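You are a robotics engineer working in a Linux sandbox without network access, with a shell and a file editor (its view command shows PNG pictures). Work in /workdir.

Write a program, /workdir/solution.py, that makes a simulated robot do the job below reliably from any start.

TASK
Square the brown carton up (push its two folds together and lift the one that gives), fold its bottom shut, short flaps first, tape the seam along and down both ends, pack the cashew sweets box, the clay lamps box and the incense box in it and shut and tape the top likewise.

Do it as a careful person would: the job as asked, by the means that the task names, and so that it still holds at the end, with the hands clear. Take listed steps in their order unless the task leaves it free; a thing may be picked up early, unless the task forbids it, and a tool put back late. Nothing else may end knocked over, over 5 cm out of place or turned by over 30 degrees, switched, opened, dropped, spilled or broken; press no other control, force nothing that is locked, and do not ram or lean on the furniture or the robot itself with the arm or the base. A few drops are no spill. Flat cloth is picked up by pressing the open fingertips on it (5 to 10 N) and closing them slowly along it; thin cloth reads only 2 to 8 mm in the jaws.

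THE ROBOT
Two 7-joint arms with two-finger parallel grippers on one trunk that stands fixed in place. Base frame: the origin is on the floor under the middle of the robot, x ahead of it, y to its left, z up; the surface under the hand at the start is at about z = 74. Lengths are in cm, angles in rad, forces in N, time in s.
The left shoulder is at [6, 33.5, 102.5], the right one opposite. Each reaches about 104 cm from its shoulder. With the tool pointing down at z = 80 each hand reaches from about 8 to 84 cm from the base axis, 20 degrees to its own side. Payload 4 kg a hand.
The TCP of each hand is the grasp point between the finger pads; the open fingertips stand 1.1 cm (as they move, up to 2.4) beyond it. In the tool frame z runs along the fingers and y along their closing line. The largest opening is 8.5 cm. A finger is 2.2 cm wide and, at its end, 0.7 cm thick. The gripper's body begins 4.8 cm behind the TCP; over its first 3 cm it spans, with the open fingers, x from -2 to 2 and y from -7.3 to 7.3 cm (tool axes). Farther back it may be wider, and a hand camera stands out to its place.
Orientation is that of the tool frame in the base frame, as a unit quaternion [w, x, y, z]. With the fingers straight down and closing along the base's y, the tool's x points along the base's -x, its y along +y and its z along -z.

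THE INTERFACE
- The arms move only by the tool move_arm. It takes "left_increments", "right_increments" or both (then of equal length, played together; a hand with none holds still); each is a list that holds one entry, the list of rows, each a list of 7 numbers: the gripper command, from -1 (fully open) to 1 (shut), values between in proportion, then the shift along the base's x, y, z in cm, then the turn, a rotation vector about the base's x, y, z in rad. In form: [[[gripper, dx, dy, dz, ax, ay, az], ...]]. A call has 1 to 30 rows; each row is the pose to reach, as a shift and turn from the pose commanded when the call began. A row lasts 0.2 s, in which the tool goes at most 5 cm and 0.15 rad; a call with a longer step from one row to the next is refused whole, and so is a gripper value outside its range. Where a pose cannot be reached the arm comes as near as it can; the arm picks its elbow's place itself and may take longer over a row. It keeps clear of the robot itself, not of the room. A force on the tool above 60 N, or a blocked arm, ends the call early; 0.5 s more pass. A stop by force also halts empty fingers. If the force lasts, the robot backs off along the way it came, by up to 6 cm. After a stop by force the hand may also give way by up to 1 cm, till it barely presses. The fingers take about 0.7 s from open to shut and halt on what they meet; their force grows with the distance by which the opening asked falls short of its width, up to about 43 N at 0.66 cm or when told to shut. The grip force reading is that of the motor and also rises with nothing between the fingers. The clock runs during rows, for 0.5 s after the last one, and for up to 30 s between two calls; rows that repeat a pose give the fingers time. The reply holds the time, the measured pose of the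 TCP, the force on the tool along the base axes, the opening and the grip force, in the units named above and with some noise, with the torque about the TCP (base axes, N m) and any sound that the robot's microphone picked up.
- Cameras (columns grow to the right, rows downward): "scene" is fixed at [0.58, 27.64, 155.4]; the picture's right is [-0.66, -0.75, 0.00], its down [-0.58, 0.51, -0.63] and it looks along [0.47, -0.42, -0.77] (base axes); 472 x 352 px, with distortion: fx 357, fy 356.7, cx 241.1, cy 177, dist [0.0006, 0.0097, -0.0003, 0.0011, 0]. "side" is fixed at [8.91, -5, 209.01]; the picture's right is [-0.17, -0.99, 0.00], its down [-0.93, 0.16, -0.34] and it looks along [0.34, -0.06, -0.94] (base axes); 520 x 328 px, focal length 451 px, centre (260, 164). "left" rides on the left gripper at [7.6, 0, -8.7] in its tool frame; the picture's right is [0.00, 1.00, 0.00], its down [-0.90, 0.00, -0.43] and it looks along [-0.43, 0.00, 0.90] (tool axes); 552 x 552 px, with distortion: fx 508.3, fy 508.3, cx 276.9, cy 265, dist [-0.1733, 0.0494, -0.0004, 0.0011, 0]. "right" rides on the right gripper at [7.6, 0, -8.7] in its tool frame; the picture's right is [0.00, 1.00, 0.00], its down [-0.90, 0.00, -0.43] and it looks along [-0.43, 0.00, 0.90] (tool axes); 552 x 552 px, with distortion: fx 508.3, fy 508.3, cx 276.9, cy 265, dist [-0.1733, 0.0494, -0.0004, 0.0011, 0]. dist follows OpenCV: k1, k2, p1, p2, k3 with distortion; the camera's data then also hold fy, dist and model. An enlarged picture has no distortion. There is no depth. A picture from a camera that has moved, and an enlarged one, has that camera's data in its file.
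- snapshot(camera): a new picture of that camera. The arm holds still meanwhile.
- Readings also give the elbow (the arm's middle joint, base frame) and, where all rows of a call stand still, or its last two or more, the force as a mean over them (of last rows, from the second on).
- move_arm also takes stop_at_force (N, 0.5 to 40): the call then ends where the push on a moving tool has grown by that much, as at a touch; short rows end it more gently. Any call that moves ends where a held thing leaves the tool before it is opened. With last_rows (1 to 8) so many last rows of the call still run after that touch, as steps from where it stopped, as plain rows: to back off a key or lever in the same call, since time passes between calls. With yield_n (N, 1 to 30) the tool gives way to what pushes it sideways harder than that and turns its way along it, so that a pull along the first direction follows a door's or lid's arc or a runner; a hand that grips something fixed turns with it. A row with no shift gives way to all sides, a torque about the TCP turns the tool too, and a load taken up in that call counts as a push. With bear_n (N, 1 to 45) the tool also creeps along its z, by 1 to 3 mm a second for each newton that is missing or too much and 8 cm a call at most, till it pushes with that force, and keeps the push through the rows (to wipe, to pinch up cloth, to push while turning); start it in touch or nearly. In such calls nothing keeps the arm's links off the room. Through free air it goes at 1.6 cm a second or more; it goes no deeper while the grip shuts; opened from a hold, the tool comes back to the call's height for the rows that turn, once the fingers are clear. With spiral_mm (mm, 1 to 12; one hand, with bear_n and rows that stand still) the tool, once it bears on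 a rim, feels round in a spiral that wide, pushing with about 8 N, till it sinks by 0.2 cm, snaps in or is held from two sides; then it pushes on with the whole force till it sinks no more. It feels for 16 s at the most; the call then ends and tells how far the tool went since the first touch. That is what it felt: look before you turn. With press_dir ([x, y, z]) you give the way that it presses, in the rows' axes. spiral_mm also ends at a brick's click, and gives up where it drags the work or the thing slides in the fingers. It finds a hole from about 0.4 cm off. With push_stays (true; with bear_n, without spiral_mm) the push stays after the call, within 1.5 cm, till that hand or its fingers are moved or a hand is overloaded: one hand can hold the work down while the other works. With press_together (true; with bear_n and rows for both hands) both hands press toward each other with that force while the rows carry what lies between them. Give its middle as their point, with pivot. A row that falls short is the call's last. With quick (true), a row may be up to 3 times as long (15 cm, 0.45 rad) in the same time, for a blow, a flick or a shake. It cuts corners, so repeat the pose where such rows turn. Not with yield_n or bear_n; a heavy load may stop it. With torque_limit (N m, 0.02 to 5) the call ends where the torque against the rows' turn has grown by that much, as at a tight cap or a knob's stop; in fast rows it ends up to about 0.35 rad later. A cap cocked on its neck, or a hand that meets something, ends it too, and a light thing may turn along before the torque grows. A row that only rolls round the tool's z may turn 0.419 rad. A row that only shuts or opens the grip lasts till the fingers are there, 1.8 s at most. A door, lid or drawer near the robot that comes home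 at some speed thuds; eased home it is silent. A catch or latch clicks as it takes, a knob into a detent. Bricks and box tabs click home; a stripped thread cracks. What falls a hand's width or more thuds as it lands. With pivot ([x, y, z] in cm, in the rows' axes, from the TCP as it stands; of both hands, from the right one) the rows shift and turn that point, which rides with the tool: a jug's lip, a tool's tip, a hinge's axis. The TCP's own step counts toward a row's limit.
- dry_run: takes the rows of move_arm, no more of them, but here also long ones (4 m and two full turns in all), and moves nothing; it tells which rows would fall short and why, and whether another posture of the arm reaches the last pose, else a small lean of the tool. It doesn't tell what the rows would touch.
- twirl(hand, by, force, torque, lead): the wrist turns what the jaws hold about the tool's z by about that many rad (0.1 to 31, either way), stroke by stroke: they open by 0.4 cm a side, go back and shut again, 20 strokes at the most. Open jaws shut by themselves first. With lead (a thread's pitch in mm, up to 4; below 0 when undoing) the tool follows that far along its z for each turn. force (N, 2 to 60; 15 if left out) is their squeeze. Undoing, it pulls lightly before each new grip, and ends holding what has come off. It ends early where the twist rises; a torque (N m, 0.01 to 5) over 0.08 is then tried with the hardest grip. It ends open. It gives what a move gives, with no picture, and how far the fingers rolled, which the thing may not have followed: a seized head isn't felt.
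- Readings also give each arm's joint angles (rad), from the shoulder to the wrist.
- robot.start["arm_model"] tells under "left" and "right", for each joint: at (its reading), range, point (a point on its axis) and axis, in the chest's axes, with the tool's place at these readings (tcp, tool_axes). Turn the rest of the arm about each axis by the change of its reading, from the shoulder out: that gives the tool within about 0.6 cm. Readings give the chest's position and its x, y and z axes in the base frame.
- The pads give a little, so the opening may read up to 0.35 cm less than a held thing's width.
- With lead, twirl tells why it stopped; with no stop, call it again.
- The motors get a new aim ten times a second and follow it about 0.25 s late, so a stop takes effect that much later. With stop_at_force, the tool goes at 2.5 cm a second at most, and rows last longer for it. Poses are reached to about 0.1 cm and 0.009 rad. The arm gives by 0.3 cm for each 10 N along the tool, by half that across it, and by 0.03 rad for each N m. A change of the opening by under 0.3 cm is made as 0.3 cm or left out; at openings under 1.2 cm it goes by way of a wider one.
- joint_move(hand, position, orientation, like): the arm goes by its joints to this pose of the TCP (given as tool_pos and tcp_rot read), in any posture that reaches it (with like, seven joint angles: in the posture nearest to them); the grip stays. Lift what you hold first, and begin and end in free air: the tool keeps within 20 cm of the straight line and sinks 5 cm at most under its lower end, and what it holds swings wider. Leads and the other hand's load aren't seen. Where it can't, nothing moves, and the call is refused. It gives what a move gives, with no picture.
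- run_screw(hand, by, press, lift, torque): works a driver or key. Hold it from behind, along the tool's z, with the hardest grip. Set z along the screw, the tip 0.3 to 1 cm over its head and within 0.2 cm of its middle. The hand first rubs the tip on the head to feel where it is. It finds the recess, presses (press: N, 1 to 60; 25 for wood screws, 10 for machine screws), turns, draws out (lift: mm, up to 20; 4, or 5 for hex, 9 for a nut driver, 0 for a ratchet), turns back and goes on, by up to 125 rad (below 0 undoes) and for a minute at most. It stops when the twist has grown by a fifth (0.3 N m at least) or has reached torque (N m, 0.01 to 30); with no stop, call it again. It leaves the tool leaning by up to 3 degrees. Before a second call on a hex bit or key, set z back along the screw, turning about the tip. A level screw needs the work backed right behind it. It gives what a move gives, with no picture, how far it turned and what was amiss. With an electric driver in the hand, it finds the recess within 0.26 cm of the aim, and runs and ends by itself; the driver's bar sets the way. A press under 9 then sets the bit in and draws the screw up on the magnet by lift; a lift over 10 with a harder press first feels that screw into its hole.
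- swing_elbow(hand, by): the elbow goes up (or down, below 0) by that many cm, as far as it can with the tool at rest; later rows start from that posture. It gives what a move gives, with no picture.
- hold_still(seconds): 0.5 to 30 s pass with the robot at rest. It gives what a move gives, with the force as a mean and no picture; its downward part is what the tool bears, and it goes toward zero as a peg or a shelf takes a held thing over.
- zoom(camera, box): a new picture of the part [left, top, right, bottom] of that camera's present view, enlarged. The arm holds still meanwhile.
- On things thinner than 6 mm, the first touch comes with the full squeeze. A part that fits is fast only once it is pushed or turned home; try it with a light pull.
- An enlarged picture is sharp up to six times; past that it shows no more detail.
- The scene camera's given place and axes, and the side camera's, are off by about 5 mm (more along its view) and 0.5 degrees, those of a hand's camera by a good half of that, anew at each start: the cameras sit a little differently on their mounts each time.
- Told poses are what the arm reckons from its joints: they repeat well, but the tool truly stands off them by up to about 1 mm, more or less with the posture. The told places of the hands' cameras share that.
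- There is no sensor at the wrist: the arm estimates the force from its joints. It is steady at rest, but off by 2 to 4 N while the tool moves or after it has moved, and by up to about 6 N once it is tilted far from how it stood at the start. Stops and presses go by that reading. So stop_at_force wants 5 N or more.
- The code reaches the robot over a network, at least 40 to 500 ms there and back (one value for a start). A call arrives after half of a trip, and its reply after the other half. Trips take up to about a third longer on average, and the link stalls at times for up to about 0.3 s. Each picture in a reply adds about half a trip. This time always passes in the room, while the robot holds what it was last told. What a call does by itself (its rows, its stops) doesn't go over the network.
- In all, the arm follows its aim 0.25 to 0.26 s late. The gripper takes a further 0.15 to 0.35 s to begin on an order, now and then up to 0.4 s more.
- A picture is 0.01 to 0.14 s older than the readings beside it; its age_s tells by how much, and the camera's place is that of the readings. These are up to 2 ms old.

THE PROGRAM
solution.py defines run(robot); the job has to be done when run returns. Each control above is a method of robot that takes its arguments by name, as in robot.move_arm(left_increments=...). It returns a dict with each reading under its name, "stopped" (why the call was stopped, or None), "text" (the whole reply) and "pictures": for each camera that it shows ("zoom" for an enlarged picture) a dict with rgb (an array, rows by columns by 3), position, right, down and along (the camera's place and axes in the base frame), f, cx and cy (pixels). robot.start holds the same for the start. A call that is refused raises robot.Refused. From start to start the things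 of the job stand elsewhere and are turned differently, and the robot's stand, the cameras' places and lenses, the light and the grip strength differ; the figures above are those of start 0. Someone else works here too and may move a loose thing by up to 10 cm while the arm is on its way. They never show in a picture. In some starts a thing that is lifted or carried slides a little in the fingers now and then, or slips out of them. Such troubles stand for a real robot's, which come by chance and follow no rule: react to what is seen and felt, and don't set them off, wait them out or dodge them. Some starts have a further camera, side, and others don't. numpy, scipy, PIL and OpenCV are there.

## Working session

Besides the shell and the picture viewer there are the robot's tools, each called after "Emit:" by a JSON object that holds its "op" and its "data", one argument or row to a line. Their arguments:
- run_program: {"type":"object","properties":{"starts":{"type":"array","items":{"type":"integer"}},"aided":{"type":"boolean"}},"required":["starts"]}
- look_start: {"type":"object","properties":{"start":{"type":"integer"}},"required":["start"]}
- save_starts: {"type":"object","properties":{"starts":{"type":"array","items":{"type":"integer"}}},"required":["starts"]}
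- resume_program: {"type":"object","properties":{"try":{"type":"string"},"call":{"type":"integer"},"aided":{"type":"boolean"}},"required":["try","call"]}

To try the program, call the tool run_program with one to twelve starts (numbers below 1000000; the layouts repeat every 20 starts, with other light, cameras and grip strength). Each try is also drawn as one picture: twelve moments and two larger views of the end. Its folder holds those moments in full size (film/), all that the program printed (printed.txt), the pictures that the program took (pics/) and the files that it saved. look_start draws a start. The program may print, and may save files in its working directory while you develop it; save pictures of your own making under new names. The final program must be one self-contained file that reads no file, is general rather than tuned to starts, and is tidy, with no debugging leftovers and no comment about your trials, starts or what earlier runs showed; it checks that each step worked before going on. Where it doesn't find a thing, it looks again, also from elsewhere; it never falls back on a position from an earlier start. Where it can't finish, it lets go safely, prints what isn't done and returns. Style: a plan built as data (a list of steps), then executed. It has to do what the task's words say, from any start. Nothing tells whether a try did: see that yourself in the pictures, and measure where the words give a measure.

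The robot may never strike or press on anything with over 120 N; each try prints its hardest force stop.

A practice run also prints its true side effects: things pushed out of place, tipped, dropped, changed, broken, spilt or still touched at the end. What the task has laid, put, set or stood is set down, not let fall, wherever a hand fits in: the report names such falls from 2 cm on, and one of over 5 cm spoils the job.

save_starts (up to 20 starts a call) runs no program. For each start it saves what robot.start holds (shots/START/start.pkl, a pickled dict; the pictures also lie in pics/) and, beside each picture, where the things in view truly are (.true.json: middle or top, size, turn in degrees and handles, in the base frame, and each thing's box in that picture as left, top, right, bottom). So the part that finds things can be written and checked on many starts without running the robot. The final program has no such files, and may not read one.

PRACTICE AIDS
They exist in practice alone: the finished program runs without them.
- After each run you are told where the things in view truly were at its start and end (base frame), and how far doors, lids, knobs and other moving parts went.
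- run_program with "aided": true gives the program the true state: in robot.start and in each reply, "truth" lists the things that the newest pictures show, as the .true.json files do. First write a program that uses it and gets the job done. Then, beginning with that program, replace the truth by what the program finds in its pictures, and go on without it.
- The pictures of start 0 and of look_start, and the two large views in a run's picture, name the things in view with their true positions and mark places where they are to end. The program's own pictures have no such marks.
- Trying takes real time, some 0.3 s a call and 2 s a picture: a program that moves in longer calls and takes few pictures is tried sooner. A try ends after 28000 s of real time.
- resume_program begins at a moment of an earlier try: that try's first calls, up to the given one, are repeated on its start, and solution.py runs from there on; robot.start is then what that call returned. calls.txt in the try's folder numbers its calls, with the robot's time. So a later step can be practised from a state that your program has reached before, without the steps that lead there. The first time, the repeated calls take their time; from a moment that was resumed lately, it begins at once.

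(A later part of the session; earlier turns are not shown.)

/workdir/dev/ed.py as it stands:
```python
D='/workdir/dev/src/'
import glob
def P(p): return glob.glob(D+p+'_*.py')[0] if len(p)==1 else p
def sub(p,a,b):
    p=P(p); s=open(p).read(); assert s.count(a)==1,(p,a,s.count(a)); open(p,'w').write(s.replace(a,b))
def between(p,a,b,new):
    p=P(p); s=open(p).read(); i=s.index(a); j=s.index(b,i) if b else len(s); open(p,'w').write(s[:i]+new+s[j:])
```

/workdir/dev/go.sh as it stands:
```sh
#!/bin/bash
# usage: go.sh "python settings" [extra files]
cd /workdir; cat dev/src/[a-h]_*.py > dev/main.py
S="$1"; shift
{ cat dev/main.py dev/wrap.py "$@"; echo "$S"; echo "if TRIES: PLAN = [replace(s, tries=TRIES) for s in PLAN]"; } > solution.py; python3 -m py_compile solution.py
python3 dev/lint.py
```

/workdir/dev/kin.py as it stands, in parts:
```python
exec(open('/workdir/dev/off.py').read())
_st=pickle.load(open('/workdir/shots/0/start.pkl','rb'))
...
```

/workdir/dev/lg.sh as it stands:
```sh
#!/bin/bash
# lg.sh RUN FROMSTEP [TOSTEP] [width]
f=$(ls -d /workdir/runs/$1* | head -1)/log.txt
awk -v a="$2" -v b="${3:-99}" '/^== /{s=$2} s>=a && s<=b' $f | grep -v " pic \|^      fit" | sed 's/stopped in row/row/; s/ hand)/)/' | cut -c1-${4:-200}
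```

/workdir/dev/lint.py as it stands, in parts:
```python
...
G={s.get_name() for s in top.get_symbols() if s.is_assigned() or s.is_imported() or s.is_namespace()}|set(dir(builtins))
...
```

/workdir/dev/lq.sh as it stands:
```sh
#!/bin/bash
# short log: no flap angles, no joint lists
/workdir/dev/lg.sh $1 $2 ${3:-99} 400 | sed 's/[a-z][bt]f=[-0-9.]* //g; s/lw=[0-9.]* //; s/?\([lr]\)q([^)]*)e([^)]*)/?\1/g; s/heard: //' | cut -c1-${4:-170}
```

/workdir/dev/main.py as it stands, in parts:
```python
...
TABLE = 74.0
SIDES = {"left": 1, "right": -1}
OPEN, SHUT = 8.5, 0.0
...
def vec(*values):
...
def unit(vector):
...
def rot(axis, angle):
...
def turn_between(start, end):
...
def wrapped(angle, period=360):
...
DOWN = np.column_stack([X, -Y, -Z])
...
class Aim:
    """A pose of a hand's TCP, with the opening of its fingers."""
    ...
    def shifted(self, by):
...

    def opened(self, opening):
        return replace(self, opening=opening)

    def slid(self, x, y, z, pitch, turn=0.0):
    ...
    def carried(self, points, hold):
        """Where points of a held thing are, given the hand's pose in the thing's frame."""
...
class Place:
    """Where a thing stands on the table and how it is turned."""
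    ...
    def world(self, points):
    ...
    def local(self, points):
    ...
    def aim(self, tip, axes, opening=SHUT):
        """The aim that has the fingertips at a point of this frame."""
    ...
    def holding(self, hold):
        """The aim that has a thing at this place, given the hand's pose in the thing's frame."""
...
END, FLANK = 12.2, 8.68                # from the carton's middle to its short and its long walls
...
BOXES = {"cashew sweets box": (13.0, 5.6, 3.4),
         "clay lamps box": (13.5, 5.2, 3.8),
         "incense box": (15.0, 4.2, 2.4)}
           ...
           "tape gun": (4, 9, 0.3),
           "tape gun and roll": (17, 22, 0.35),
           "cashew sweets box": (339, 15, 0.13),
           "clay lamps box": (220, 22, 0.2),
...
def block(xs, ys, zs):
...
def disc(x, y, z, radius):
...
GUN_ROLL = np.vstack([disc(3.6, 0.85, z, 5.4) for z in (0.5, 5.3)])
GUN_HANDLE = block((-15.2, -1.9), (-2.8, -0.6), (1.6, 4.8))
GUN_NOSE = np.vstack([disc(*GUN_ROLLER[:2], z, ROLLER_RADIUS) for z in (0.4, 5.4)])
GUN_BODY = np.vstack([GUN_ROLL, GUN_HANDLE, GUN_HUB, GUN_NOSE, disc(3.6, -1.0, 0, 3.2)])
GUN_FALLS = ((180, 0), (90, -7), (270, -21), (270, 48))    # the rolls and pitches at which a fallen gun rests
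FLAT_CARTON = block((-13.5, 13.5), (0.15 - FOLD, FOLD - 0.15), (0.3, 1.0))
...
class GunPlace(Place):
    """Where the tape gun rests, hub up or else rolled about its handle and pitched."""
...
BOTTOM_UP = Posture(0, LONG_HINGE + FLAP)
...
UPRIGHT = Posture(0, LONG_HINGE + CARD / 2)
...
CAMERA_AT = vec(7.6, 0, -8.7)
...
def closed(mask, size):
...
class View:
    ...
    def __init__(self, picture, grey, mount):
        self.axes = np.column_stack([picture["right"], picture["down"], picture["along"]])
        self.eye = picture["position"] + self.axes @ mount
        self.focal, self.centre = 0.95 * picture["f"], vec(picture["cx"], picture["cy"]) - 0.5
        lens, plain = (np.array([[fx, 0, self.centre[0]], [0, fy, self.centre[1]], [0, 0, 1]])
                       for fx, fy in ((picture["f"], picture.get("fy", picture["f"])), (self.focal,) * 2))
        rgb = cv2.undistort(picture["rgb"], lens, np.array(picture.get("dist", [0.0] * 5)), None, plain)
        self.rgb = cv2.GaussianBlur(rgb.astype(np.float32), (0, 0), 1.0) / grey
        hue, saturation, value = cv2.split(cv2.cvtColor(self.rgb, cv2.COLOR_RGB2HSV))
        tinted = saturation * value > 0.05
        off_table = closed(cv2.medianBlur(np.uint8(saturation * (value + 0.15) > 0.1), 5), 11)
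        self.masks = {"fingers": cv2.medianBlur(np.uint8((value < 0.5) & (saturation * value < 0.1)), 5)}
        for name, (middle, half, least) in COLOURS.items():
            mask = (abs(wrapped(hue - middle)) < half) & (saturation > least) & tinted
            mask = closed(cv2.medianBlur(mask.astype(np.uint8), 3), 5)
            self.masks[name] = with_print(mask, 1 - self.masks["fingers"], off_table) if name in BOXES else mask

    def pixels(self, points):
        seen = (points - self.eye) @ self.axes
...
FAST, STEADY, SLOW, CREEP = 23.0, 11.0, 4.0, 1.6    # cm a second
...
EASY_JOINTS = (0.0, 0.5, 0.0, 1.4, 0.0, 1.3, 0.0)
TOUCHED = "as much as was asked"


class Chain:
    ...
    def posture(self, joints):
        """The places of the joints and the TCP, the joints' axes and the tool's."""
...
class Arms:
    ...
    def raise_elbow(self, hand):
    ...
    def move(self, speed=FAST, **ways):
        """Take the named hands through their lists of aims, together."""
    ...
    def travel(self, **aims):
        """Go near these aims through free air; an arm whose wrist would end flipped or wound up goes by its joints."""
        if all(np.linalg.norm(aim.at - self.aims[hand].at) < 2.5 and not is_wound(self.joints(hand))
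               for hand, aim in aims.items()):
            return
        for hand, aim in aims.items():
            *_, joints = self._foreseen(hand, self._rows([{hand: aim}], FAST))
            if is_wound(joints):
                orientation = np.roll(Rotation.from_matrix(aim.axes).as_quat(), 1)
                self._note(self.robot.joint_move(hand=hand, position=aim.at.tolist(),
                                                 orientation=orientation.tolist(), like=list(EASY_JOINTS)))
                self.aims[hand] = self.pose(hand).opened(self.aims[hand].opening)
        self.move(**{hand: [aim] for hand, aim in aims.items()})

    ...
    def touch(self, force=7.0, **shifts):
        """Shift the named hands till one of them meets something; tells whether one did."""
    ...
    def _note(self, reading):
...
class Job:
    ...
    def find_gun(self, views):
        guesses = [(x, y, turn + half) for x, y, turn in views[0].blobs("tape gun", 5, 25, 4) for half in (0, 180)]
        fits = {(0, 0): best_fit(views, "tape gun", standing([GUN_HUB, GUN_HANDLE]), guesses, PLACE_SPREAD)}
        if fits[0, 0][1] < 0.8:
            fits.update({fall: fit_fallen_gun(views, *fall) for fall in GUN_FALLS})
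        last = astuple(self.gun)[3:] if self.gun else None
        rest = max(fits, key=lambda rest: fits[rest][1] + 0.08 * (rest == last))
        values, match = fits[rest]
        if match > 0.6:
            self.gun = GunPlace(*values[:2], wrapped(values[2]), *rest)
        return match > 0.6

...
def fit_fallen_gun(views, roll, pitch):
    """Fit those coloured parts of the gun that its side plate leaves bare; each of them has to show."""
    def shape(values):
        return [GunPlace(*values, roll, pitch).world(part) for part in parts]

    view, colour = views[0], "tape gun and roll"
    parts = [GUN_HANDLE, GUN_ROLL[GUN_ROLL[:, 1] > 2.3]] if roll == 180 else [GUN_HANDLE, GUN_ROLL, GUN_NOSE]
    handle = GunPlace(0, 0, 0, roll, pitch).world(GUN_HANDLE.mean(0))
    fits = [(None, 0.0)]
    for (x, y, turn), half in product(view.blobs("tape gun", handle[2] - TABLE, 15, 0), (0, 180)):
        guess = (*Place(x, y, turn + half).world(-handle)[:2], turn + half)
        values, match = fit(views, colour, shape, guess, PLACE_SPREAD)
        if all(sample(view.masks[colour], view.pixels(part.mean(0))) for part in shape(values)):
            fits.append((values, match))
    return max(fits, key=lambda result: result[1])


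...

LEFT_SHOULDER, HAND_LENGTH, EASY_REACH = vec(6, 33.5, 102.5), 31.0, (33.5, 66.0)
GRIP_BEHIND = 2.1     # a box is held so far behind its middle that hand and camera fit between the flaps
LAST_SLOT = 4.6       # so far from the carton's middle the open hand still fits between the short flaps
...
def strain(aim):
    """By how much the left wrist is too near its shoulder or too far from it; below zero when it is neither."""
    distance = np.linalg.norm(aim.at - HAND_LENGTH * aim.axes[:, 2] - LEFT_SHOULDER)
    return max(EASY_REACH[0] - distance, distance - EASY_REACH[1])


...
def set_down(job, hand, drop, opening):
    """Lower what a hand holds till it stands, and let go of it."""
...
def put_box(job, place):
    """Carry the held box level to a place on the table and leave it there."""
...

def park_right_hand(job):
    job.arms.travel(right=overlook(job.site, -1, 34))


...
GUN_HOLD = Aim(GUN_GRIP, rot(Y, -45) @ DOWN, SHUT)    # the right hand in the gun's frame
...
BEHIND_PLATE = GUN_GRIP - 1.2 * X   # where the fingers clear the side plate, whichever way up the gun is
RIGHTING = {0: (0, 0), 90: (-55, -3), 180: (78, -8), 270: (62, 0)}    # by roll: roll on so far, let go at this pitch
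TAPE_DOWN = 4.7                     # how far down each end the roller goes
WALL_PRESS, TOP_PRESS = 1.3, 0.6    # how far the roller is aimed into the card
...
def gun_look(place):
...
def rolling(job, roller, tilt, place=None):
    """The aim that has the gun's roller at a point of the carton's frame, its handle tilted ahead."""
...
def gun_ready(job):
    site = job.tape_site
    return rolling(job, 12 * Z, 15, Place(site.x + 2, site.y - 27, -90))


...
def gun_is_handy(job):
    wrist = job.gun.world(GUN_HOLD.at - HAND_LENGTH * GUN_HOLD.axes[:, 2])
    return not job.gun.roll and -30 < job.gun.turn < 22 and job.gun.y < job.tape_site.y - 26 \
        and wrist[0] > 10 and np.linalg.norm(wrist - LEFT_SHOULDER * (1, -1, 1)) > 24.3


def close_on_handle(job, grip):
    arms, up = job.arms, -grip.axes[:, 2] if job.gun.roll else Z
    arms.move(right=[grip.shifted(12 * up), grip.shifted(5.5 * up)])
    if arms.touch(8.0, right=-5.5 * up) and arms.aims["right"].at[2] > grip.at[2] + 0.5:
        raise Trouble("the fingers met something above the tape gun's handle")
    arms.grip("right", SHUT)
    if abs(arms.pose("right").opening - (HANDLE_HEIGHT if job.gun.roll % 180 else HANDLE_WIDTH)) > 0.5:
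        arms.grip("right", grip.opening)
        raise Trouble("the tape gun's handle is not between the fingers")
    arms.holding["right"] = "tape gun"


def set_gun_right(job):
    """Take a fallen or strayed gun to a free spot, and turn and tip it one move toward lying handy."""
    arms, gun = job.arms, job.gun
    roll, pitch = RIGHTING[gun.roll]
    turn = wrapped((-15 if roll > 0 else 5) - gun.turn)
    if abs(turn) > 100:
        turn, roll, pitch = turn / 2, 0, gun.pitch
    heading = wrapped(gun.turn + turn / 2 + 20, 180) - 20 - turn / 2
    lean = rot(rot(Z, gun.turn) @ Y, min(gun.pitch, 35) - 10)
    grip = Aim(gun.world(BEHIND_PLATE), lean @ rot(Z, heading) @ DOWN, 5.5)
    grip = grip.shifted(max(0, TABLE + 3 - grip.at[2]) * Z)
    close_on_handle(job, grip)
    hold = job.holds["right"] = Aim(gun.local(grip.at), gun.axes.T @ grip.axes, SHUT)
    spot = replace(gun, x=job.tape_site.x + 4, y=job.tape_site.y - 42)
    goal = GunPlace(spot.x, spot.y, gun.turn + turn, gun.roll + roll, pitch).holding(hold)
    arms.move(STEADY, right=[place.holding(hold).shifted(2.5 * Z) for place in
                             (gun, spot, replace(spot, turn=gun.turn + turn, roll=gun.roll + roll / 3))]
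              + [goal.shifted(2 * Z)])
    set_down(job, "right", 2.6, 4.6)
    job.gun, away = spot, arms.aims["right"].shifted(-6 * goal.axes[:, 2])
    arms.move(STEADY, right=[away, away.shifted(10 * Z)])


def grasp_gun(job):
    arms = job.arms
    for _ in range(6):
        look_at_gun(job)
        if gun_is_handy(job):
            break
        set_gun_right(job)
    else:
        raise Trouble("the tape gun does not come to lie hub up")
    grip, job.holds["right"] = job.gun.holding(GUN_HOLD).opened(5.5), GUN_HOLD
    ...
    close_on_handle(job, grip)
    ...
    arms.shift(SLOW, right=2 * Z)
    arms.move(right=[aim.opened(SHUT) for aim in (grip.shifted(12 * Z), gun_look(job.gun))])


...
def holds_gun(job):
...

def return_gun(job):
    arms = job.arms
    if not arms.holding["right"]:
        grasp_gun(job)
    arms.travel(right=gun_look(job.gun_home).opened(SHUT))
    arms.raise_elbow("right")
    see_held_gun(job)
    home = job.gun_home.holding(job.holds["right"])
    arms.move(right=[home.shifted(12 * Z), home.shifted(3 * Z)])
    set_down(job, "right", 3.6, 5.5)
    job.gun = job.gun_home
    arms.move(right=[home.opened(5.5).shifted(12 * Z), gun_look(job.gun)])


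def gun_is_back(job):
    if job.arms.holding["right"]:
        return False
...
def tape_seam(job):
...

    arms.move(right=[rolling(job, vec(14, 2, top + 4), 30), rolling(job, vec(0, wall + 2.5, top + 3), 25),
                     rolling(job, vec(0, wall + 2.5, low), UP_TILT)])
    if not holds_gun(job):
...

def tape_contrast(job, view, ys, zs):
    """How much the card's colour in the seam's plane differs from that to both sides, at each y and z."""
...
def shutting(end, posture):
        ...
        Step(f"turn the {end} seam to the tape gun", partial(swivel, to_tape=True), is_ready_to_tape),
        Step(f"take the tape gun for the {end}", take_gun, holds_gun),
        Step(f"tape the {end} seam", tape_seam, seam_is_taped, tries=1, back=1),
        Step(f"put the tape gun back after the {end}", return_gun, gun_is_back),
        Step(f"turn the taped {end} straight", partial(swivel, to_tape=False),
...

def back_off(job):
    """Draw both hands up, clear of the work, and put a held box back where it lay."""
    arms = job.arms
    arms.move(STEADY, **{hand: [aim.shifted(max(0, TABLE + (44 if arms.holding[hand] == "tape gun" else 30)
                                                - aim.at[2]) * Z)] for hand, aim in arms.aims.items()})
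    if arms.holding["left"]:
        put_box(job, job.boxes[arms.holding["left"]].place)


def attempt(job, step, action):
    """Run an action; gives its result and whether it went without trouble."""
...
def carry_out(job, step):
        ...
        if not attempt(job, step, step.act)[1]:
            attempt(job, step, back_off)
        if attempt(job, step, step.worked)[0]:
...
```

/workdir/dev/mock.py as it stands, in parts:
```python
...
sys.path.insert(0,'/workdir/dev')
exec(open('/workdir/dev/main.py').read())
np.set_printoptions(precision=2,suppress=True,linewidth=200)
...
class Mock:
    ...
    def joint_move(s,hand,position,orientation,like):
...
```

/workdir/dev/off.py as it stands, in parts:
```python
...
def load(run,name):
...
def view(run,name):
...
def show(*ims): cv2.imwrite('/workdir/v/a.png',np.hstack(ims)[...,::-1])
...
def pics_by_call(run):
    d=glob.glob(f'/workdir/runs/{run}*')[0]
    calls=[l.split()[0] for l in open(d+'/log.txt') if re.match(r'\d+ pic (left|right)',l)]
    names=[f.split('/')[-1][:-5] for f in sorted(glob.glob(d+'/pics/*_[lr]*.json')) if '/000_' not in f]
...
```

```bash
cd /workdir; for s in 051_start23 051_start24 051_start31 051_start32 051_start37 051_start39 052_start20 052_start21 052_start22 052_start25 052_start26 052_start27; do echo -n "$s: "; dev/lg.sh $s 8 8 400 | grep -o "^[0-9]* [0-9]*s [a-z_]*:[0-9]*\|C([^ ]*" | paste -sd' ' | sed 's/ \([0-9]* [0-9]*s\)/\n\1/g' | awk '{c=$4; sub(/.*\)/,"",c); sub(/,.*/,"",c); if($4!="" && c!=p){printf "%s=%s ", $3, c; p=c}} END{print ""}' | sed 's/roll://g; s/tape_seam:/T/g'; done; grep -n "^    .*roll(\|^            roll(" dev/main.py | cut -c1-80; dev/lq.sh 052_start27 8 8 400 | tail -24 | cut -c1-190
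```

```text
051_start23: T1383=-147 1375=-146 
051_start24: T1383=-146 
051_start31: T1383=-148 1375=-147 
051_start32: T1383=-146 
051_start37: T1383=-146 1375=-145 
051_start39: T1383=-147 1375=-148 1375=-147 T1410=-146 
052_start20: T1454=-147 1447=-146 
052_start21: T1454=-146 1447=-145 
052_start22: T1454=-146 1447=-147 1447=-146 
052_start25: T1454=-146 
052_start26: T1454=-146 
052_start27: T1454=-146 1447=-145 
350:            for start, end in zip(ring, np.roll(ring, -1)):
497:        axes = Rotation.from_quat(np.roll(self.reading[hand + "_tcp_rot"], -
530:                orientation = np.roll(Rotation.from_matrix(aim.axes).as_quat
1444:    def roll(speed, tilt, *points):
1461:    first, _ = roll(SLOW, UP_TILT, (wall - 0.8, low))
1462:    _, level = roll(CREEP, UP_TILT, (first - wall_press, low), (first - wal
1464:    roll(CREEP, UP_TILT, (first - 3, level), (3.5, level))
1473:    roll(2 * CREEP, np.interp(-along, [-3.5, 10], [UP_TILT, DOWN_TILT]), *[
1474:    second, _ = roll(CREEP, DOWN_TILT, (second - 0.6, level), (second - 0.6
1475:    roll(CREEP, DOWN_TILT, (second + wall_press, top - 1.1), (second + wall
1479:            roll(SLOW, tilt, (second + 0.5, low + 0.4))
1480:    roll(STEADY, 40, (second - 4, low + 1), (second - 4, top))
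137 283s tape_seam:1466 L(42.1,-20.6,95.0)F(0,-0,0)w8.5 | C(42.0,-10.7,87.6)-146,90 ! rip row 4 (left): the held thing left the tool
138 284s tape_seam:1466 L(42.1,-20.6,95.0)F(0,-0,0)w8.5 | C(42.0,-10.7,87.6)-146,90
139 287s tape_seam:1467 L(37.7,-13.6,98.3)F(1,0,1)w6.5 | C(42.0,-10.7,87.6)-146,90
140 290s raise_elbow:511 L(37.7,-13.7,98.3)F(0,1,1)w6.5 | C(42.0,-10.7,87.6)-146,90 e(23,28,141)
141 291s tape_seam:1467 L(40.6,-12.1,97.2)F(-0,1,2)w6.5 | C(42.0,-10.7,87.6)-146,90
142 293s raise_elbow:511 L(40.6,-12.1,97.2)F(1,-0,1)w6.5 | C(42.0,-10.7,87.6)-146,90 e(23,27,140)
143 294s tape_seam:1467 L(43.2,-11.6,96.3)F(1,0,1)w6.5 | C(42.0,-10.7,87.6)-146,90
144 296s press_down:1203 L(43.3,-11.7,94.8)F(-0,2,16)w6.6 | C(42.1,-10.8,87.6)-146,90
145 297s press_down:1208 L(43.3,-11.7,94.8)F(-1,2,23)w6.7 | C(42.1,-10.9,87.6)-146,90
146 304s roll:1447 L(43.3,-11.8,94.8)F(-1,1,23)w6.7 R(41.2,-22.5,112.5)F(-2,1,8)w2.2 | C(42.2,-10.9,87.6)-146,90 ! rip, rip, rip
147 310s roll:1447 L(43.3,-11.8,94.8)F(-1,1,23)w6.7 R(32.7,-28.2,110.0)F(-2,2,6)w2.2 | C(42.2,-11.0,87.6)-146,90 ! rip, rip, rip
148 316s roll:1447 L(43.3,-11.8,94.8)F(-1,1,23)w6.7 R(25.9,-32.7,108.0)F(-2,2,4)w2.2 | C(42.2,-11.0,87.6)-146,90 ! rip, rip
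149 320s roll:1447 L(43.4,-11.8,94.8)F(1,1,22)w6.7 R(25.5,-33.0,105.8)F(-10,-4,-2)w2.2 | C(42.3,-10.9,87.6)-146,90 ! rip
150 324s roll:1447 L(43.6,-11.7,94.8)F(2,2,21)w6.7 R(26.0,-32.7,102.5)F(-9,-4,0)w2.2 | C(42.5,-10.8,87.6)-145,90 ! rip, rip
151 326s roll:1447 L(43.6,-11.7,94.8)F(2,2,21)w6.7 R(27.3,-31.8,104.6)F(-4,0,-3)w2.2 | C(42.5,-10.8,87.6)-145,90
152 327s roll:1447 L(43.6,-11.7,94.8)F(2,1,21)w6.7 R(28.2,-31.1,105.3)F(-7,-2,-4)w2.2 | C(42.5,-10.8,87.6)-145,90 ! snap
153 329s roll:1447 L(43.6,-11.7,94.8)F(2,2,22)w6.7 R(24.6,-33.7,109.6)F(-3,0,-3)w2.2 | C(42.5,-10.8,87.6)-145,90
154 330s tape_seam:1481 L(43.2,-11.5,95.9)F(1,1,0)w6.5 | C(42.3,-10.7,87.6)-145,90 ! row 4 (left): the held thing left the tool
155 331s tape_seam:1481 L(43.2,-11.6,96.0)F(0,1,2)w6.5 | C(42.3,-10.7,87.6)-145,90
156 333s tape_seam:1482 L(43.2,-11.5,106.3)F(1,1,1)w6.5 R(47.3,-45.6,105.4)F(-3,1,-3)w2.2 | C(42.3,-10.7,87.6)-145,90
157 336s travel:534 L(50.7,-2.6,117.8)F(1,-0,2)w8.5 | C(42.3,-10.7,87.6)-145,90
   seen find_carton True (47.2,-17.8,-55.2) skew 1.0 folds (88,81,84,82)
   seen tape [0.5  0.49 0.52 0.56 0.63 0.72 0.72 0.7  0.73 0.74 0.7  0.77]
   done 8 at call 158
```

```bash
cd /workdir; for s in 051_start32 051_start37; do echo "# $s"; dev/lg.sh $s 7 9 500 | awk '/^== /{st=$2} st!=8' | sed 's/ | [a-z][^?!]*/ /; s/L([^)]*)F([^)]*)w[0-9.]* //' | grep -v "seen\|HELD" | cut -c1-200; done; python3 - <<'EOF'
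import pickle,numpy as np
np.set_printoptions(precision=1,suppress=True,linewidth=200)
for r in ('051_start37','051_start32','052_start25','052_start22'):
    print(r)
    M=pickle.load(open(f'/workdir/runs/{r}/moves.pkl','rb')); n=0
    for h,q0,rows,q1 in M:
        if h=='right' and rows[-1][0][1]<-34 and rows[-1][0][2]<106.5 and (rows[-1][1][0,2]>0.3 or rows[-1][1][1,2]>0.6 and n) and n<9: print('  ',rows[-1][0],rows[-1][1][:,2],q1); n+=1
EOF
```

```text
# 051_start32
== 7 take the tape gun for the bottom
102 202s travel:516 R(48.8,-46.6,100.8)F(2,-1,2)w8.5 
104 205s close_on_handle:1270 R(44.3,-48.2,82.5)F(2,-2,3)w5.5 ?rq(-0.7,0.7,0.2,2.5,-2.0,0.9,3.1)e(26,-49,136)
105 209s close_on_handle:1271 R(44.2,-48.2,77.1)F(3,-2,4)w5.5 ?rq(-0.4,1.0,0.6,2.5,-2.1,1.3,3.1)e(38,-47,126)
106 211s close_on_handle:1273 R(44.2,-48.2,77.1)F(3,-2,4)w2.2 ?rq(-0.4,1.0,0.6,2.5,-2.1,1.3,3.1)e(38,-47,126)
108 213s grasp_gun:1318 R(44.1,-48.2,79.1)F(3,-2,-1)w2.2 ?rq(-0.4,0.9,0.7,2.5,-2.0,1.3,3.0)e(36,-46,129)
109 214s grasp_gun:1319 R(44.2,-48.2,89.0)F(2,-2,2)w0.0 ?rq(-0.3,0.5,0.8,2.5,-1.7,1.0,2.6)e(25,-39,140) ! row 4 (right): the held thing left the tool
110 216s back_off:1497 R(44.1,-48.2,104.0)F(2,-1,2)w0.0 
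111 218s travel:516 R(48.9,-46.7,100.9)F(1,-1,2)w8.5 
113 219s travel:516 R(48.7,-49.2,101.0)F(2,0,1)w8.5 
115 222s close_on_handle:1270 R(44.3,-51.8,82.7)F(1,-1,3)w5.5 ?rq(-0.9,0.7,0.1,2.3,-1.6,0.8,2.8)e(22,-54,135)
116 225s close_on_handle:1271 R(44.4,-51.8,77.2)F(2,-1,3)w5.5 ?rq(-0.8,0.8,0.2,2.3,-1.7,0.9,3.0)e(27,-57,130)
117 226s close_on_handle:1273 R(44.4,-51.8,77.2)F(1,0,3)w2.2 ?rq(-0.8,0.8,0.2,2.3,-1.7,0.9,3.1)e(27,-57,130)
119 228s grasp_gun:1318 R(44.4,-51.8,79.2)F(1,-2,-1)w2.2 ?rq(-0.8,0.8,0.2,2.3,-1.7,0.9,3.0)e(25,-56,132)
120 230s grasp_gun:1319 R(48.6,-49.3,101.0)F(1,-1,-1)w2.2 
121 233s travel:516 R(48.1,-47.3,103.0)F(1,-0,-4)w2.2 
122 234s elbow:556 R(48.0,-47.3,103.0)F(0,0,-3)w2.2 
123 237s travel:516 R(47.3,-45.1,105.3)F(-1,-0,-1)w2.2 
   done 7 at call 124
== 9 put the tape gun back after the bottom
158 319s travel:516 R(48.9,-46.6,100.9)F(2,-0,-2)w2.2 
160 323s return_gun:1346 R(44.1,-48.2,80.4)F(2,-1,-1)w2.2 ?rq(-0.6,0.7,0.3,2.5,-2.1,0.9,3.1)e(28,-49,134)
161 325s set_down:900 R(44.2,-48.2,77.3)F(2,-1,0)w2.2 ?rq(-0.5,0.9,0.5,2.5,-2.1,1.2,3.1)e(35,-48,128) ! row 8 (right): TOUCH
162 327s set_down:902 R(44.2,-48.2,77.2)F(1,-1,2)w5.6 ?rq(-0.4,0.9,0.5,2.5,-2.1,1.2,3.0)e(35,-48,129)
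163 330s return_gun:1349 R(48.9,-46.6,100.8)F(1,-0,1)w8.5 
   done 9 at call 164
# 051_start37
== 7 take the tape gun for the bottom
117 219s travel:516 R(54.2,-51.9,100.9)F(-1,0,-0)w8.5 
119 222s close_on_handle:1270 R(49.4,-53.3,82.7)F(-2,-0,-2)w5.5 ?rq(-0.9,0.7,-0.0,2.3,-1.9,0.7,2.9)e(23,-53,135)
120 226s close_on_handle:1271 R(49.4,-53.4,77.3)F(-2,-0,-1)w5.5 ?rq(-0.8,0.8,0.1,2.3,-2.0,0.8,3.0)e(28,-56,131)
121 227s close_on_handle:1273 R(49.4,-53.4,77.3)F(-1,0,-1)w2.2 ?rq(-0.8,0.8,0.1,2.3,-2.0,0.8,3.0)e(28,-56,131)
123 229s grasp_gun:1318 R(49.4,-53.4,79.2)F(-2,1,-5)w2.2 ?rq(-0.8,0.8,0.1,2.3,-2.0,0.8,3.0)e(27,-54,132)
124 231s grasp_gun:1319 R(54.0,-51.8,100.8)F(-2,1,-5)w2.2 
125 235s travel:516 R(47.3,-45.4,105.1)F(-1,-0,-5)w2.2 
   done 7 at call 126
== 9 put the tape gun back after the bottom
161 318s travel:516 R(54.1,-51.9,100.9)F(-2,1,-4)w2.2 
163 320s return_gun:1346 R(48.7,-53.5,80.1)F(-2,-0,-5)w2.2 ?rq(-1.6,1.2,-1.1,2.2,-0.8,-0.4,2.1)e(5,-72,118)
164 323s set_down:900 R(48.7,-53.5,77.2)F(-1,1,-3)w2.2 ?rq(-1.6,1.3,-1.1,2.2,-0.7,-0.4,2.1)e(4,-74,114) ! row 8 (right): TOUCH
165 324s set_down:902 R(48.6,-53.5,77.2)F(-0,-0,-1)w5.5 ?rq(-1.6,1.3,-1.1,2.2,-0.7,-0.4,2.1)e(5,-73,115)
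166 329s elbow:556 R(48.7,-53.5,77.2)F(-2,1,-0)w5.5 ?rq(-1.0,0.9,-0.2,2.3,1.0,-0.6,0.1)e(22,-60,130)
167 332s return_gun:1349 R(54.0,-51.9,100.8)F(-1,1,-1)w8.5 
   done 9 at call 168
051_start37
   [ 54.2 -52.  100.9] [ 0.4  0.1 -0.9] [-0.4  0.3  0.2  1.7 -0.5  0.8  1. ]
   [ 49.4 -53.4  82.7] [ 0.7  0.1 -0.7] [-0.9  0.7 -0.   2.3 -1.9  0.7  2.9]
   [ 49.4 -53.4  77.2] [ 0.7  0.1 -0.7] [-0.8  0.8  0.1  2.3 -2.   0.8  3. ]
   [ 49.4 -53.4  79.2] [ 0.7  0.1 -0.7] [-0.8  0.8  0.1  2.3 -2.   0.8  3. ]
   [ 54.1 -51.8 100.9] [ 0.4  0.1 -0.9] [-0.1  0.3  0.6  1.7 -0.7  0.9  1.2]
   [ 47.4 -45.4 105.1] [ 0.2  0.7 -0.7] [-0.4  0.6  0.7  1.5 -0.9  1.9 -0.3]
   [ 47.2 -45.2 105.7] [ 0.2  0.7 -0.7] [-0.5  0.5  0.4  1.5 -0.8  1.7 -0.5]
   [ 54.1 -51.8 100.9] [ 0.4  0.1 -0.9] [-0.5  0.3  0.1  1.7 -0.5  0.8  1. ]
   [ 48.7 -53.5  80.1] [ 0.7  0.1 -0.7] [-1.6  1.2 -1.1  2.2 -0.8 -0.4  2.1]
051_start32
   [ 48.8 -46.7 100.9] [ 0.4  0.1 -0.9] [-0.3  0.1  0.2  1.9 -0.5  0.8  1. ]
   [ 44.2 -48.2  82.7] [ 0.7  0.1 -0.7] [-0.7  0.7  0.2  2.5 -2.   0.9  3.1]
   [ 44.2 -48.2  77.2] [ 0.7  0.1 -0.7] [-0.4  1.   0.6  2.5 -2.1  1.3  3.1]
   [ 44.2 -48.2  79.2] [ 0.7  0.1 -0.7] [-0.4  0.9  0.7  2.5 -2.   1.3  3. ]
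   [ 44.2 -48.2 104. ] [ 0.7  0.1 -0.7] [-0.1 -0.   0.8  2.2 -1.   0.8  1.7]
   [ 48.9 -46.6 100.9] [ 0.4  0.1 -0.9] [ 0.1  0.2  0.8  1.9 -0.6  0.8  1.1]
   [ 48.6 -49.2 100.9] [ 0.4  0.1 -0.9] [-0.   0.2  0.7  1.9 -0.7  1.   1.4]
   [ 44.4 -51.8  82.7] [ 0.7  0.3 -0.7] [-0.9  0.7  0.1  2.3 -1.6  0.8  2.8]
   [ 44.4 -51.8  77.2] [ 0.7  0.3 -0.7] [-0.8  0.8  0.2  2.3 -1.7  0.9  3.1]
052_start25
   [ 39.1 -61.4 100.9] [ 0.4  0.1 -0.9] [-0.9  0.2  0.1  1.9 -0.5  1.   1.5]
   [ 34.4 -63.1  82.7] [ 0.7  0.1 -0.7] [-1.8  0.8 -0.6  2.2 -1.   0.4  2.5]
   [ 34.4 -63.1  77.2] [ 0.7  0.1 -0.7] [-1.9  1.  -0.7  2.2 -1.1  0.2  2.7]
   [ 34.4 -63.1  79.2] [ 0.7  0.1 -0.7] [-1.8  0.9 -0.7  2.2 -1.1  0.3  2.6]
   [ 39.1 -61.5 100.9] [ 0.4  0.1 -0.9] [-1.   0.2  0.   1.8 -0.5  1.   1.4]
   [ 43.8 -45.4 105.2] [ 0.2  0.7 -0.7] [-0.7  0.5  0.2  1.6 -0.7  1.7 -0.4]
   [ 43.8 -45.5 105.3] [ 0.2  0.7 -0.7] [-0.6  0.5  0.4  1.6 -0.8  1.7 -0.4]
   [ 39.1 -61.5 100.9] [ 0.4  0.1 -0.9] [-0.8  0.2  0.2  1.9 -0.5  1.   1.5]
   [ 34.5 -63.1  80.4] [ 0.7  0.1 -0.7] [-1.7  0.8 -0.5  2.2 -1.2  0.4  2.6]
052_start22
   [ 53.9 -56.3 100.9] [ 0.4  0.1 -0.9] [-0.5  0.4  0.2  1.6 -0.5  0.9  1.1]
   [ 49.3 -57.9  82.7] [ 0.7  0.1 -0.7] [-1.6  1.  -1.   2.1 -1.  -0.1  2.3]
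   [ 49.3 -57.9  77.2] [ 0.7  0.1 -0.7] [-1.6  1.3 -1.1  2.1 -0.9 -0.3  2.3]
   [ 49.3 -57.9  79.2] [ 0.7  0.1 -0.7] [-1.3  0.9 -0.6  2.1  1.1 -0.3  0.1]
   [ 54.  -56.3 100.9] [ 0.4  0.1 -0.9] [-1.4  0.7 -1.2  1.6  0.5  0.9  0.2]
   [ 47.3 -45.4 105.3] [ 0.2  0.7 -0.7] [-1.3  0.7 -0.9  1.4 -0.3  1.4 -1. ]
   [ 47.3 -45.4 105.4] [ 0.2  0.7 -0.7] [-0.8  0.5 -0.   1.5 -0.7  1.6 -0.6]
   [ 54.  -56.3 100.9] [ 0.4  0.1 -0.9] [-0.9  0.4 -0.3  1.6 -0.3  0.8  0.9]
   [ 49.3 -57.9  80.4] [ 0.6  0.1 -0.8] [-1.5  1.  -0.9  2.1 -0.5 -0.1  1.7]
```

```bash
cd /workdir; cat > /tmp/a.py <<'EOF'
exec(open('/workdir/dev/main.py').read())
np.set_printoptions(precision=1,suppress=True,linewidth=200)
class J: pass
j=J(); j.holds={'right':GUN_HOLD}; j.tape_site=j.carton=Place(47,-18,-55)
B=np.vstack([GUN_BODY,*[GUN_NOSE*t+(1-t)*np.vstack([disc(3.6,-1,z,3.2) for z in (0,5.4)]) for t in (.25,.5,.75)]])
def path(a,b):
    tv=turn_between(a.axes,b.axes)
    return [Aim(a.at+t*(b.at-a.at),Rotation.from_rotvec(t*tv).as_matrix()@a.axes,0) for t in np.linspace(0,1,13)]
def gap(aim,top):
    p=j.carton.local(aim.carried(B,GUN_HOLD)); return np.linalg.norm(np.maximum(abs(p)-(FLANK+.2,END+.2,top),0),axis=1).min()
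def low(aim): return aim.carried(B,GUN_HOLD)[:,2].min()-74
def com(aim): return aim.carried(vec(3,0,3),GUN_HOLD)[2]-74
for h,dx,dy in ((12,2,27),(4,2,27),(4,2,30),(4,3,32)):
    ready=rolling(j,h*Z,15,Place(47+dx,-18-dy,-90))
    for top in (BOTTOM_UP.top,UPRIGHT.top):
        print(h,dx,dy,'retreat',min(gap(a,top) for a in path(rolling(j,vec(0,-17.6,top),40),ready)).round(1),'approach',min(gap(a,top+5) for a in path(rolling(j,vec(14,2,top+4),30),ready)).round(1),end='  ')
    print()
for home in (GunPlace(49,-61,10),GunPlace(39,-56,10),GunPlace(59,-66,10)):
    via=replace(home,pitch=30).holding(GUN_HOLD).shifted(3.5*Z)
    P=path(home.holding(GUN_HOLD).shifted(2*Z),via)[::3]+path(via,ready)
    print(vec(*map(low,P))); print(vec(*map(com,P)), via.at, ready.at)
EOF
python3 /tmp/a.py
```

```text
12 2 27 retreat 1.5 approach 2.5  12 2 27 retreat 1.6 approach 2.5  
4 2 27 retreat 1.0 approach 2.5  4 2 27 retreat 1.5 approach 2.5  
4 2 30 retreat 1.8 approach 2.5  4 2 30 retreat 2.3 approach 2.5  
4 3 32 retreat 2.5 approach 2.5  4 3 32 retreat 2.7 approach 2.5  
[2.  2.5 2.7 3.  3.5 3.5 3.1 2.6 2.2 1.8 1.5 1.3 1.2 1.2 1.4 1.7 2.2 2.8]
[ 5.   6.7  8.4 10.1 11.9 11.9 12.4 12.7 13.1 13.4 13.8 14.1 14.4 14.7 15.  15.3 15.7 16.1] [ 46.6 -63.1  90.1] [ 48.3 -50.3  97.4]
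[2.  2.5 2.7 3.  3.5 3.5 3.1 2.6 2.2 1.8 1.5 1.3 1.2 1.2 1.4 1.7 2.2 2.8]
[ 5.   6.7  8.4 10.1 11.9 11.9 12.4 12.7 13.1 13.4 13.8 14.1 14.4 14.7 15.  15.3 15.7 16.1] [ 36.6 -58.1  90.1] [ 48.3 -50.3  97.4]
[2.  2.5 2.7 3.  3.5 3.5 3.1 2.6 2.2 1.8 1.5 1.3 1.2 1.2 1.4 1.7 2.2 2.8]
[ 5.   6.7  8.4 10.1 11.9 11.9 12.4 12.7 13.1 13.4 13.8 14.1 14.4 14.7 15.  15.3 15.7 16.1] [ 56.6 -68.1  90.1] [ 48.3 -50.3  97.4]
```

```bash
cd /workdir; cat > /tmp/a.py <<'EOF'
exec(open('/workdir/dev/off.py').read())
ims=[]
for r in ('051_start32','051_start31'):
    P=pics_by_call(r); v=view(r,[n for n in P.values() if 'right' in n][0])
    im=(v.rgb*120).clip(0,255).astype(np.uint8).copy()
    for x in (30,50,70):
        for y in (-80,-70,-60,-50,-40,-30):
            p=tuple(v.pixels(vec(x,y,74)).astype(int)); cv2.circle(im,p,2,(0,255,0),-1); cv2.putText(im,f'{x},{y}',p,0,0.4,(255,255,0))
    ims.append(cv2.resize(im,(460,460)))
show(*ims)
EOF
python3 /tmp/a.py
```

```text
(no output)
```

View /workdir/v/a.png

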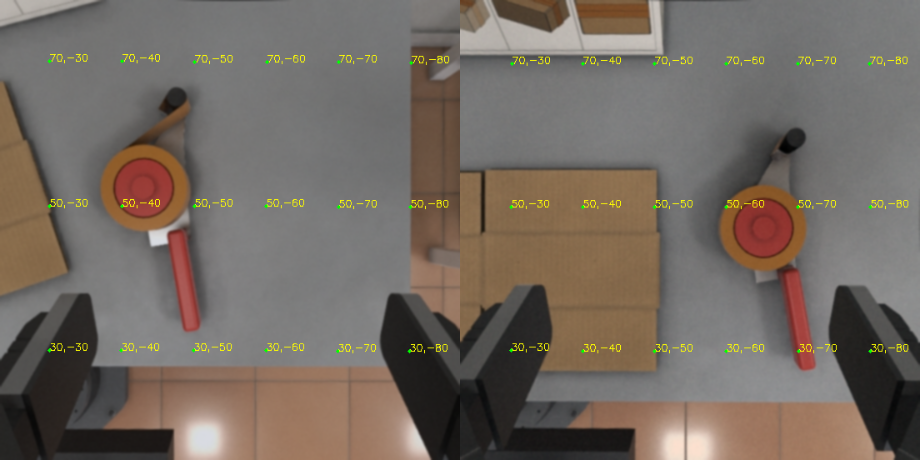

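```bash
cd /workdir; cat > /tmp/e.py <<'EOF'
import sys; sys.path.insert(0,'/workdir/dev')
from ed import *
sub('a','''    def opened(self, opening):
        return replace(self, opening=opening)
''','''    def raised(self, height):
        """The same aim, at least so high above the table."""
        return self.shifted(max(0, TABLE + height - self.at[2]) * Z)

    def opened(self, opening):
        return replace(self, opening=opening)
''')
sub('a','''           "tape gun and roll": (17, 22, 0.35),
''','''           "tape roll": (24, 11, 0.44),
''')
sub('a','''GUN_FALLS =''','''GUN_UNDERSIDE = [block((-15.2, -5.0), (-2.8, -0.6), (1.6, 4.8)), GUN_ROLL[GUN_ROLL[:, 1] > 2.3]]
GUN_FALLS =''')
sub('b','''if name in BOXES else mask
''','''if name in BOXES else mask
        self.masks["tape gun and roll"] = closed(self.masks["tape gun"] | self.masks["tape roll"], 5)
''')
sub('d','''    parts = [GUN_HANDLE, GUN_ROLL[GUN_ROLL[:, 1] > 2.3]] if roll == 180''','''    parts = GUN_UNDERSIDE if roll == 180''')
sub('d','.world(GUN_HANDLE.mean(0))','.world(parts[0].mean(0))')
sub('c','''                orientation = np.roll(Rotation.from_matrix(aim.axes).as_quat(), 1)
                self._note(self.robot.joint_move(hand=hand, position=aim.at.tolist(),
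''','''                self.move(**{hand: [self.aims[hand].raised(CLEAR_HEIGHT)]})
                orientation = np.roll(Rotation.from_matrix(aim.axes).as_quat(), 1)
                self._note(self.robot.joint_move(hand=hand, position=aim.raised(CLEAR_HEIGHT).at.tolist(),
''')
sub('c','''TOUCHED = "as much as was asked"
''','''LEFT_SHOULDER, HAND_LENGTH = vec(6, 33.5, 102.5), 31.0
CLEAR_HEIGHT = 30.0
TOUCHED = "as much as was asked"


def stretch(hand, aim):
    """How far a wrist is from its shoulder."""
    return np.linalg.norm(aim.at - HAND_LENGTH * aim.axes[:, 2] - LEFT_SHOULDER * (1, SIDES[hand], 1))
''')
sub('e','''LEFT_SHOULDER, HAND_LENGTH, EASY_REACH = vec(6, 33.5, 102.5), 31.0, (33.5, 66.0)
''','''EASY_REACH = 33.5, 66.0
''')
sub('e','''    distance = np.linalg.norm(aim.at - HAND_LENGTH * aim.axes[:, 2] - LEFT_SHOULDER)
''','''    distance = stretch("left", aim)
''')
sub('g','''np.linalg.norm(wrist - LEFT_SHOULDER * (1, -1, 1)) > 24.3''','''stretch("right", grip) > LEAST_STRETCH''')
sub('g','''    wrist = job.gun.world(GUN_HOLD.at - HAND_LENGTH * GUN_HOLD.axes[:, 2])
''','''    grip = job.gun.holding(GUN_HOLD)
''')
sub('g','''and wrist[0] > 10 and''','''and grip.at[0] > 32 and''')
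sub('g','''TAPE_DOWN = 4.7 ''','''LEAST_STRETCH = 24.3
HAND_POINTS = np.array([(0, 2.5, -4), (0, -2.5, -4), (0, 0, -12), (0, 0, -20), CAMERA_AT])
TAPE_DOWN = 4.7 ''')
sub('g','''    return rolling(job, 12 * Z, 15, Place(site.x + 2, site.y - 27, -90))
''','''    return rolling(job, 5.5 * Z, 15, Place(site.x + 3, site.y - 31, -90))


def gun_tipped(place, hold):
    """The aim, between lying and ready, that has the gun nose down just above a place."""
    return replace(place, pitch=30).holding(hold).shifted(4 * Z)
''')
between('g','def close_on_handle','    if arms.touch(8.0, right=-5.5','''def close_on_handle(job, grip, up):
    arms = job.arms
    arms.move(STEADY, right=[grip.shifted(5.5 * up)])
''')
between('g','def set_gun_right','def grasp_gun','''def top_grip(gun, heading, lean):
    """A grip on the handle from above, with the wrist leaning toward the nose."""
    axes = rot(rot(Z, gun.turn) @ Y, min(gun.pitch, 35) + lean) @ rot(Z, heading) @ DOWN
    return Aim(gun.world(BEHIND_PLATE), axes, 5.5).raised(3)


def hindrance(job, grip):
    """By how much a grip is out of reach, has the hand too near the carton, or its camera too near gun or table."""
    points, distance = grip.at + HAND_POINTS @ grip.axes.T, stretch("right", grip)
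    from_carton = (abs(job.carton.local(points)) - (FLANK, END, job.posture.top + 4)).max(1).min()
    from_gun = np.linalg.norm(job.gun.world(GUN_BODY) - points[-1], axis=1).min()
    return max(0, LEAST_STRETCH + 2 - distance, distance - 72, 3.5 - from_gun, TABLE + 3.5 - points[-1, 2],
               (5 - from_carton) / 10)


def set_gun_right(job):
    """Take a fallen or strayed gun to a free spot; if the grip allows, turn and tip it one move toward lying handy."""
    arms, gun = job.arms, job.gun
    roll, pitch = RIGHTING[gun.roll]
    turn = wrapped((-15 if roll > 0 else 5) - gun.turn)
    if abs(turn) > 100:
        turn, roll, pitch = turn / 2, 0, gun.pitch
    heading = wrapped(gun.turn + turn / 2 + 20, 180) - 20 - turn / 2
    grips = [top_grip(gun, heading + half, lean) for half in (0, 180) for lean in (-10, 0, -25, 12, -40, 25, 40)]
    grip = min(grips, key=partial(hindrance, job))
    if grip is not grips[0]:
        turn, roll, pitch = 0, 0, gun.pitch
    up, aside = -grip.axes[:, 2], 4 * unit((grip.at - job.carton.origin) * (1, 1, 0))
    arms.travel(right=grip.shifted(8 * up + aside).raised(CLEAR_HEIGHT))
    arms.move(right=[grip.shifted(8 * up + aside)])
    close_on_handle(job, grip, up)
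    hold = job.holds["right"] = Aim(gun.local(grip.at), gun.axes.T @ grip.axes, SHUT)
    spot = replace(gun, x=job.tape_site.x + 4, y=job.tape_site.y - 42)
    goal = GunPlace(spot.x, spot.y, gun.turn + turn, gun.roll + roll, pitch).holding(hold)
    arms.move(STEADY, right=[place.holding(hold).shifted(2.5 * Z) for place in
                             (gun, spot, replace(spot, turn=gun.turn + turn, roll=gun.roll + roll / 3))]
              + [goal.shifted(2 * Z)])
    set_down(job, "right", 2.6, 4.6)
    job.gun, away = spot, arms.aims["right"].shifted(-6 * goal.axes[:, 2])
    arms.move(STEADY, right=[away, away.shifted(10 * Z)])


''')
sub('g','''    close_on_handle(job, grip)
    if not holds_gun''','''    arms.move(right=[grip.shifted(12 * Z)])
    close_on_handle(job, grip, Z)
    if not holds_gun''')
sub('g','''    arms.move(right=[aim.opened(SHUT) for aim in (grip.shifted(12 * Z), gun_look(job.gun))])
''','''    arms.move(STEADY, right=[gun_tipped(job.gun, job.holds["right"])])
''')
between('g','def return_gun','def gun_is_back','''def return_gun(job):
    """Lay the gun where it was found; one that has slid in the fingers may hang low, and is lowered from higher up."""
    arms = job.arms
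    if not arms.holding["right"]:
        grasp_gun(job)
    hold, spare = (job.holds["right"], 0) if holds_gun(job) else (GUN_HOLD, 12)
    home = job.gun_home.holding(hold)
    arms.travel(right=gun_tipped(job.gun_home, hold).shifted(spare * Z))
    arms.raise_elbow("right")
    arms.move(STEADY, right=[home.shifted((3 + spare) * Z)])
    set_down(job, "right", 3.6 + spare, 5.5)
    job.gun = job.gun_home
    arms.move(right=[home.opened(5.5).shifted(12 * Z), gun_look(job.gun)])


''')
sub('g','''    arms.move(right=[rolling(job, vec(14, 2, top + 4), 30), rolling(job, vec(0, wall + 2.5, top + 3), 25),
''','''    arms.move(right=[gun_beside(job), rolling(job, vec(0, wall + 2.5, top + 3), 25),
''')
sub('g','''def gun_tipped(''','''def gun_beside(job):
    return rolling(job, vec(14, 2, job.posture.top + 4), 30)


def gun_tipped(''')
sub('g','''def tape_contrast(''','''def withdraw_gun(job):
    arms = job.arms
    if arms.holding["right"]:
        arms.move(STEADY, right=[arms.aims["right"].raised(job.posture.top + 24), gun_beside(job), gun_ready(job)])
    back_off(job)


def tape_contrast(''')
between('h','def back_off','def attempt','')
sub('e','''def park_right_hand''','''def back_off(job):
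    """Draw both hands up, clear of the work, and put a held box back where it lay."""
    arms = job.arms
    arms.move(STEADY, **{hand: [aim.raised(CLEAR_HEIGHT)] for hand, aim in arms.aims.items()})
    if arms.holding["left"]:
        put_box(job, job.boxes[arms.holding["left"]].place)


def park_right_hand''')
sub('h','''used up
''','''used up
    retreat: Callable = back_off
''')
sub('h','''seam_is_taped, tries=1, back=1)''','''seam_is_taped, tries=1, back=1, retreat=withdraw_gun)''')
sub('h','''            attempt(job, step, back_off)''','''            attempt(job, step, step.retreat)''')
sub('h','take_gun, holds_gun)','take_gun, holds_gun, tries=5)')
sub('h','return_gun, gun_is_back)','return_gun, gun_is_back, tries=5)')
EOF
python3 /tmp/e.py; cp dev/main.py /tmp/main_old.py; dev/go.sh ""
cat > /tmp/a.py <<'EOF'
src=open('/workdir/dev/off.py').read(); N={}; O={}
exec(src,N); exec(src.replace('/workdir/dev/main.py','/tmp/main_old.py'),O)
import glob,re
for d in sorted(glob.glob('/workdir/runs/04[89]*')+glob.glob('/workdir/runs/05[02]*')):
    r=d.split('/')[-1]; L=open(d+'/log.txt').read()
    for m in re.finditer(r'(\d+) pic right\n(?: +[fM].*\n)* +seen find_gun True \S+\)(180|90|270),(-?\d+)',L):
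        try: name=N['pics_by_call'](r)[int(m[1])]; out=[G['fit_fallen_gun']([G['view'](r,name)],int(m[2]),int(m[3])) for G in (O,N)]
        except Exception as e: print(r,e); break
        rest=max(N['fit_fallen_gun']([N['view'](r,name)],*f)[1] for f in N['GUN_FALLS'] if f!=(int(m[2]),int(m[3])))
        print(r[:3],m[1],m[2],m[3],f'{out[0][1]:.2f} {out[1][1]:.2f} other {rest:.2f}',None if out[1][0] is None or out[0][0] is None else (out[1][0]-out[0][0]).round(1))
r='052_start27'; print(N['fit_fallen_gun']([N['view'](r,N['pics_by_call'](r)[166])],180,0))
EOF
python3 /tmp/a.py
```

```text
048_start2 list index out of range
049_start2 list index out of range
050_start2 list index out of range
052 164 180 0 0.72 0.71 other 0.00 [-0.2  0.1  0.3]
052 169 180 0 0.74 0.72 other 0.00 [-0.1  0.   0.4]
052 178 180 0 0.72 0.78 other 0.00 [-0.1  0.1  0.8]
052 182 180 0 0.76 0.77 other 0.00 [-0.1  0.   0.2]
052 191 180 0 0.75 0.75 other 0.00 [-0.1  0.1  0.8]
(array([ 32.45, -33.69,  14.8 ]), np.float64(0.8829787234042553))
```

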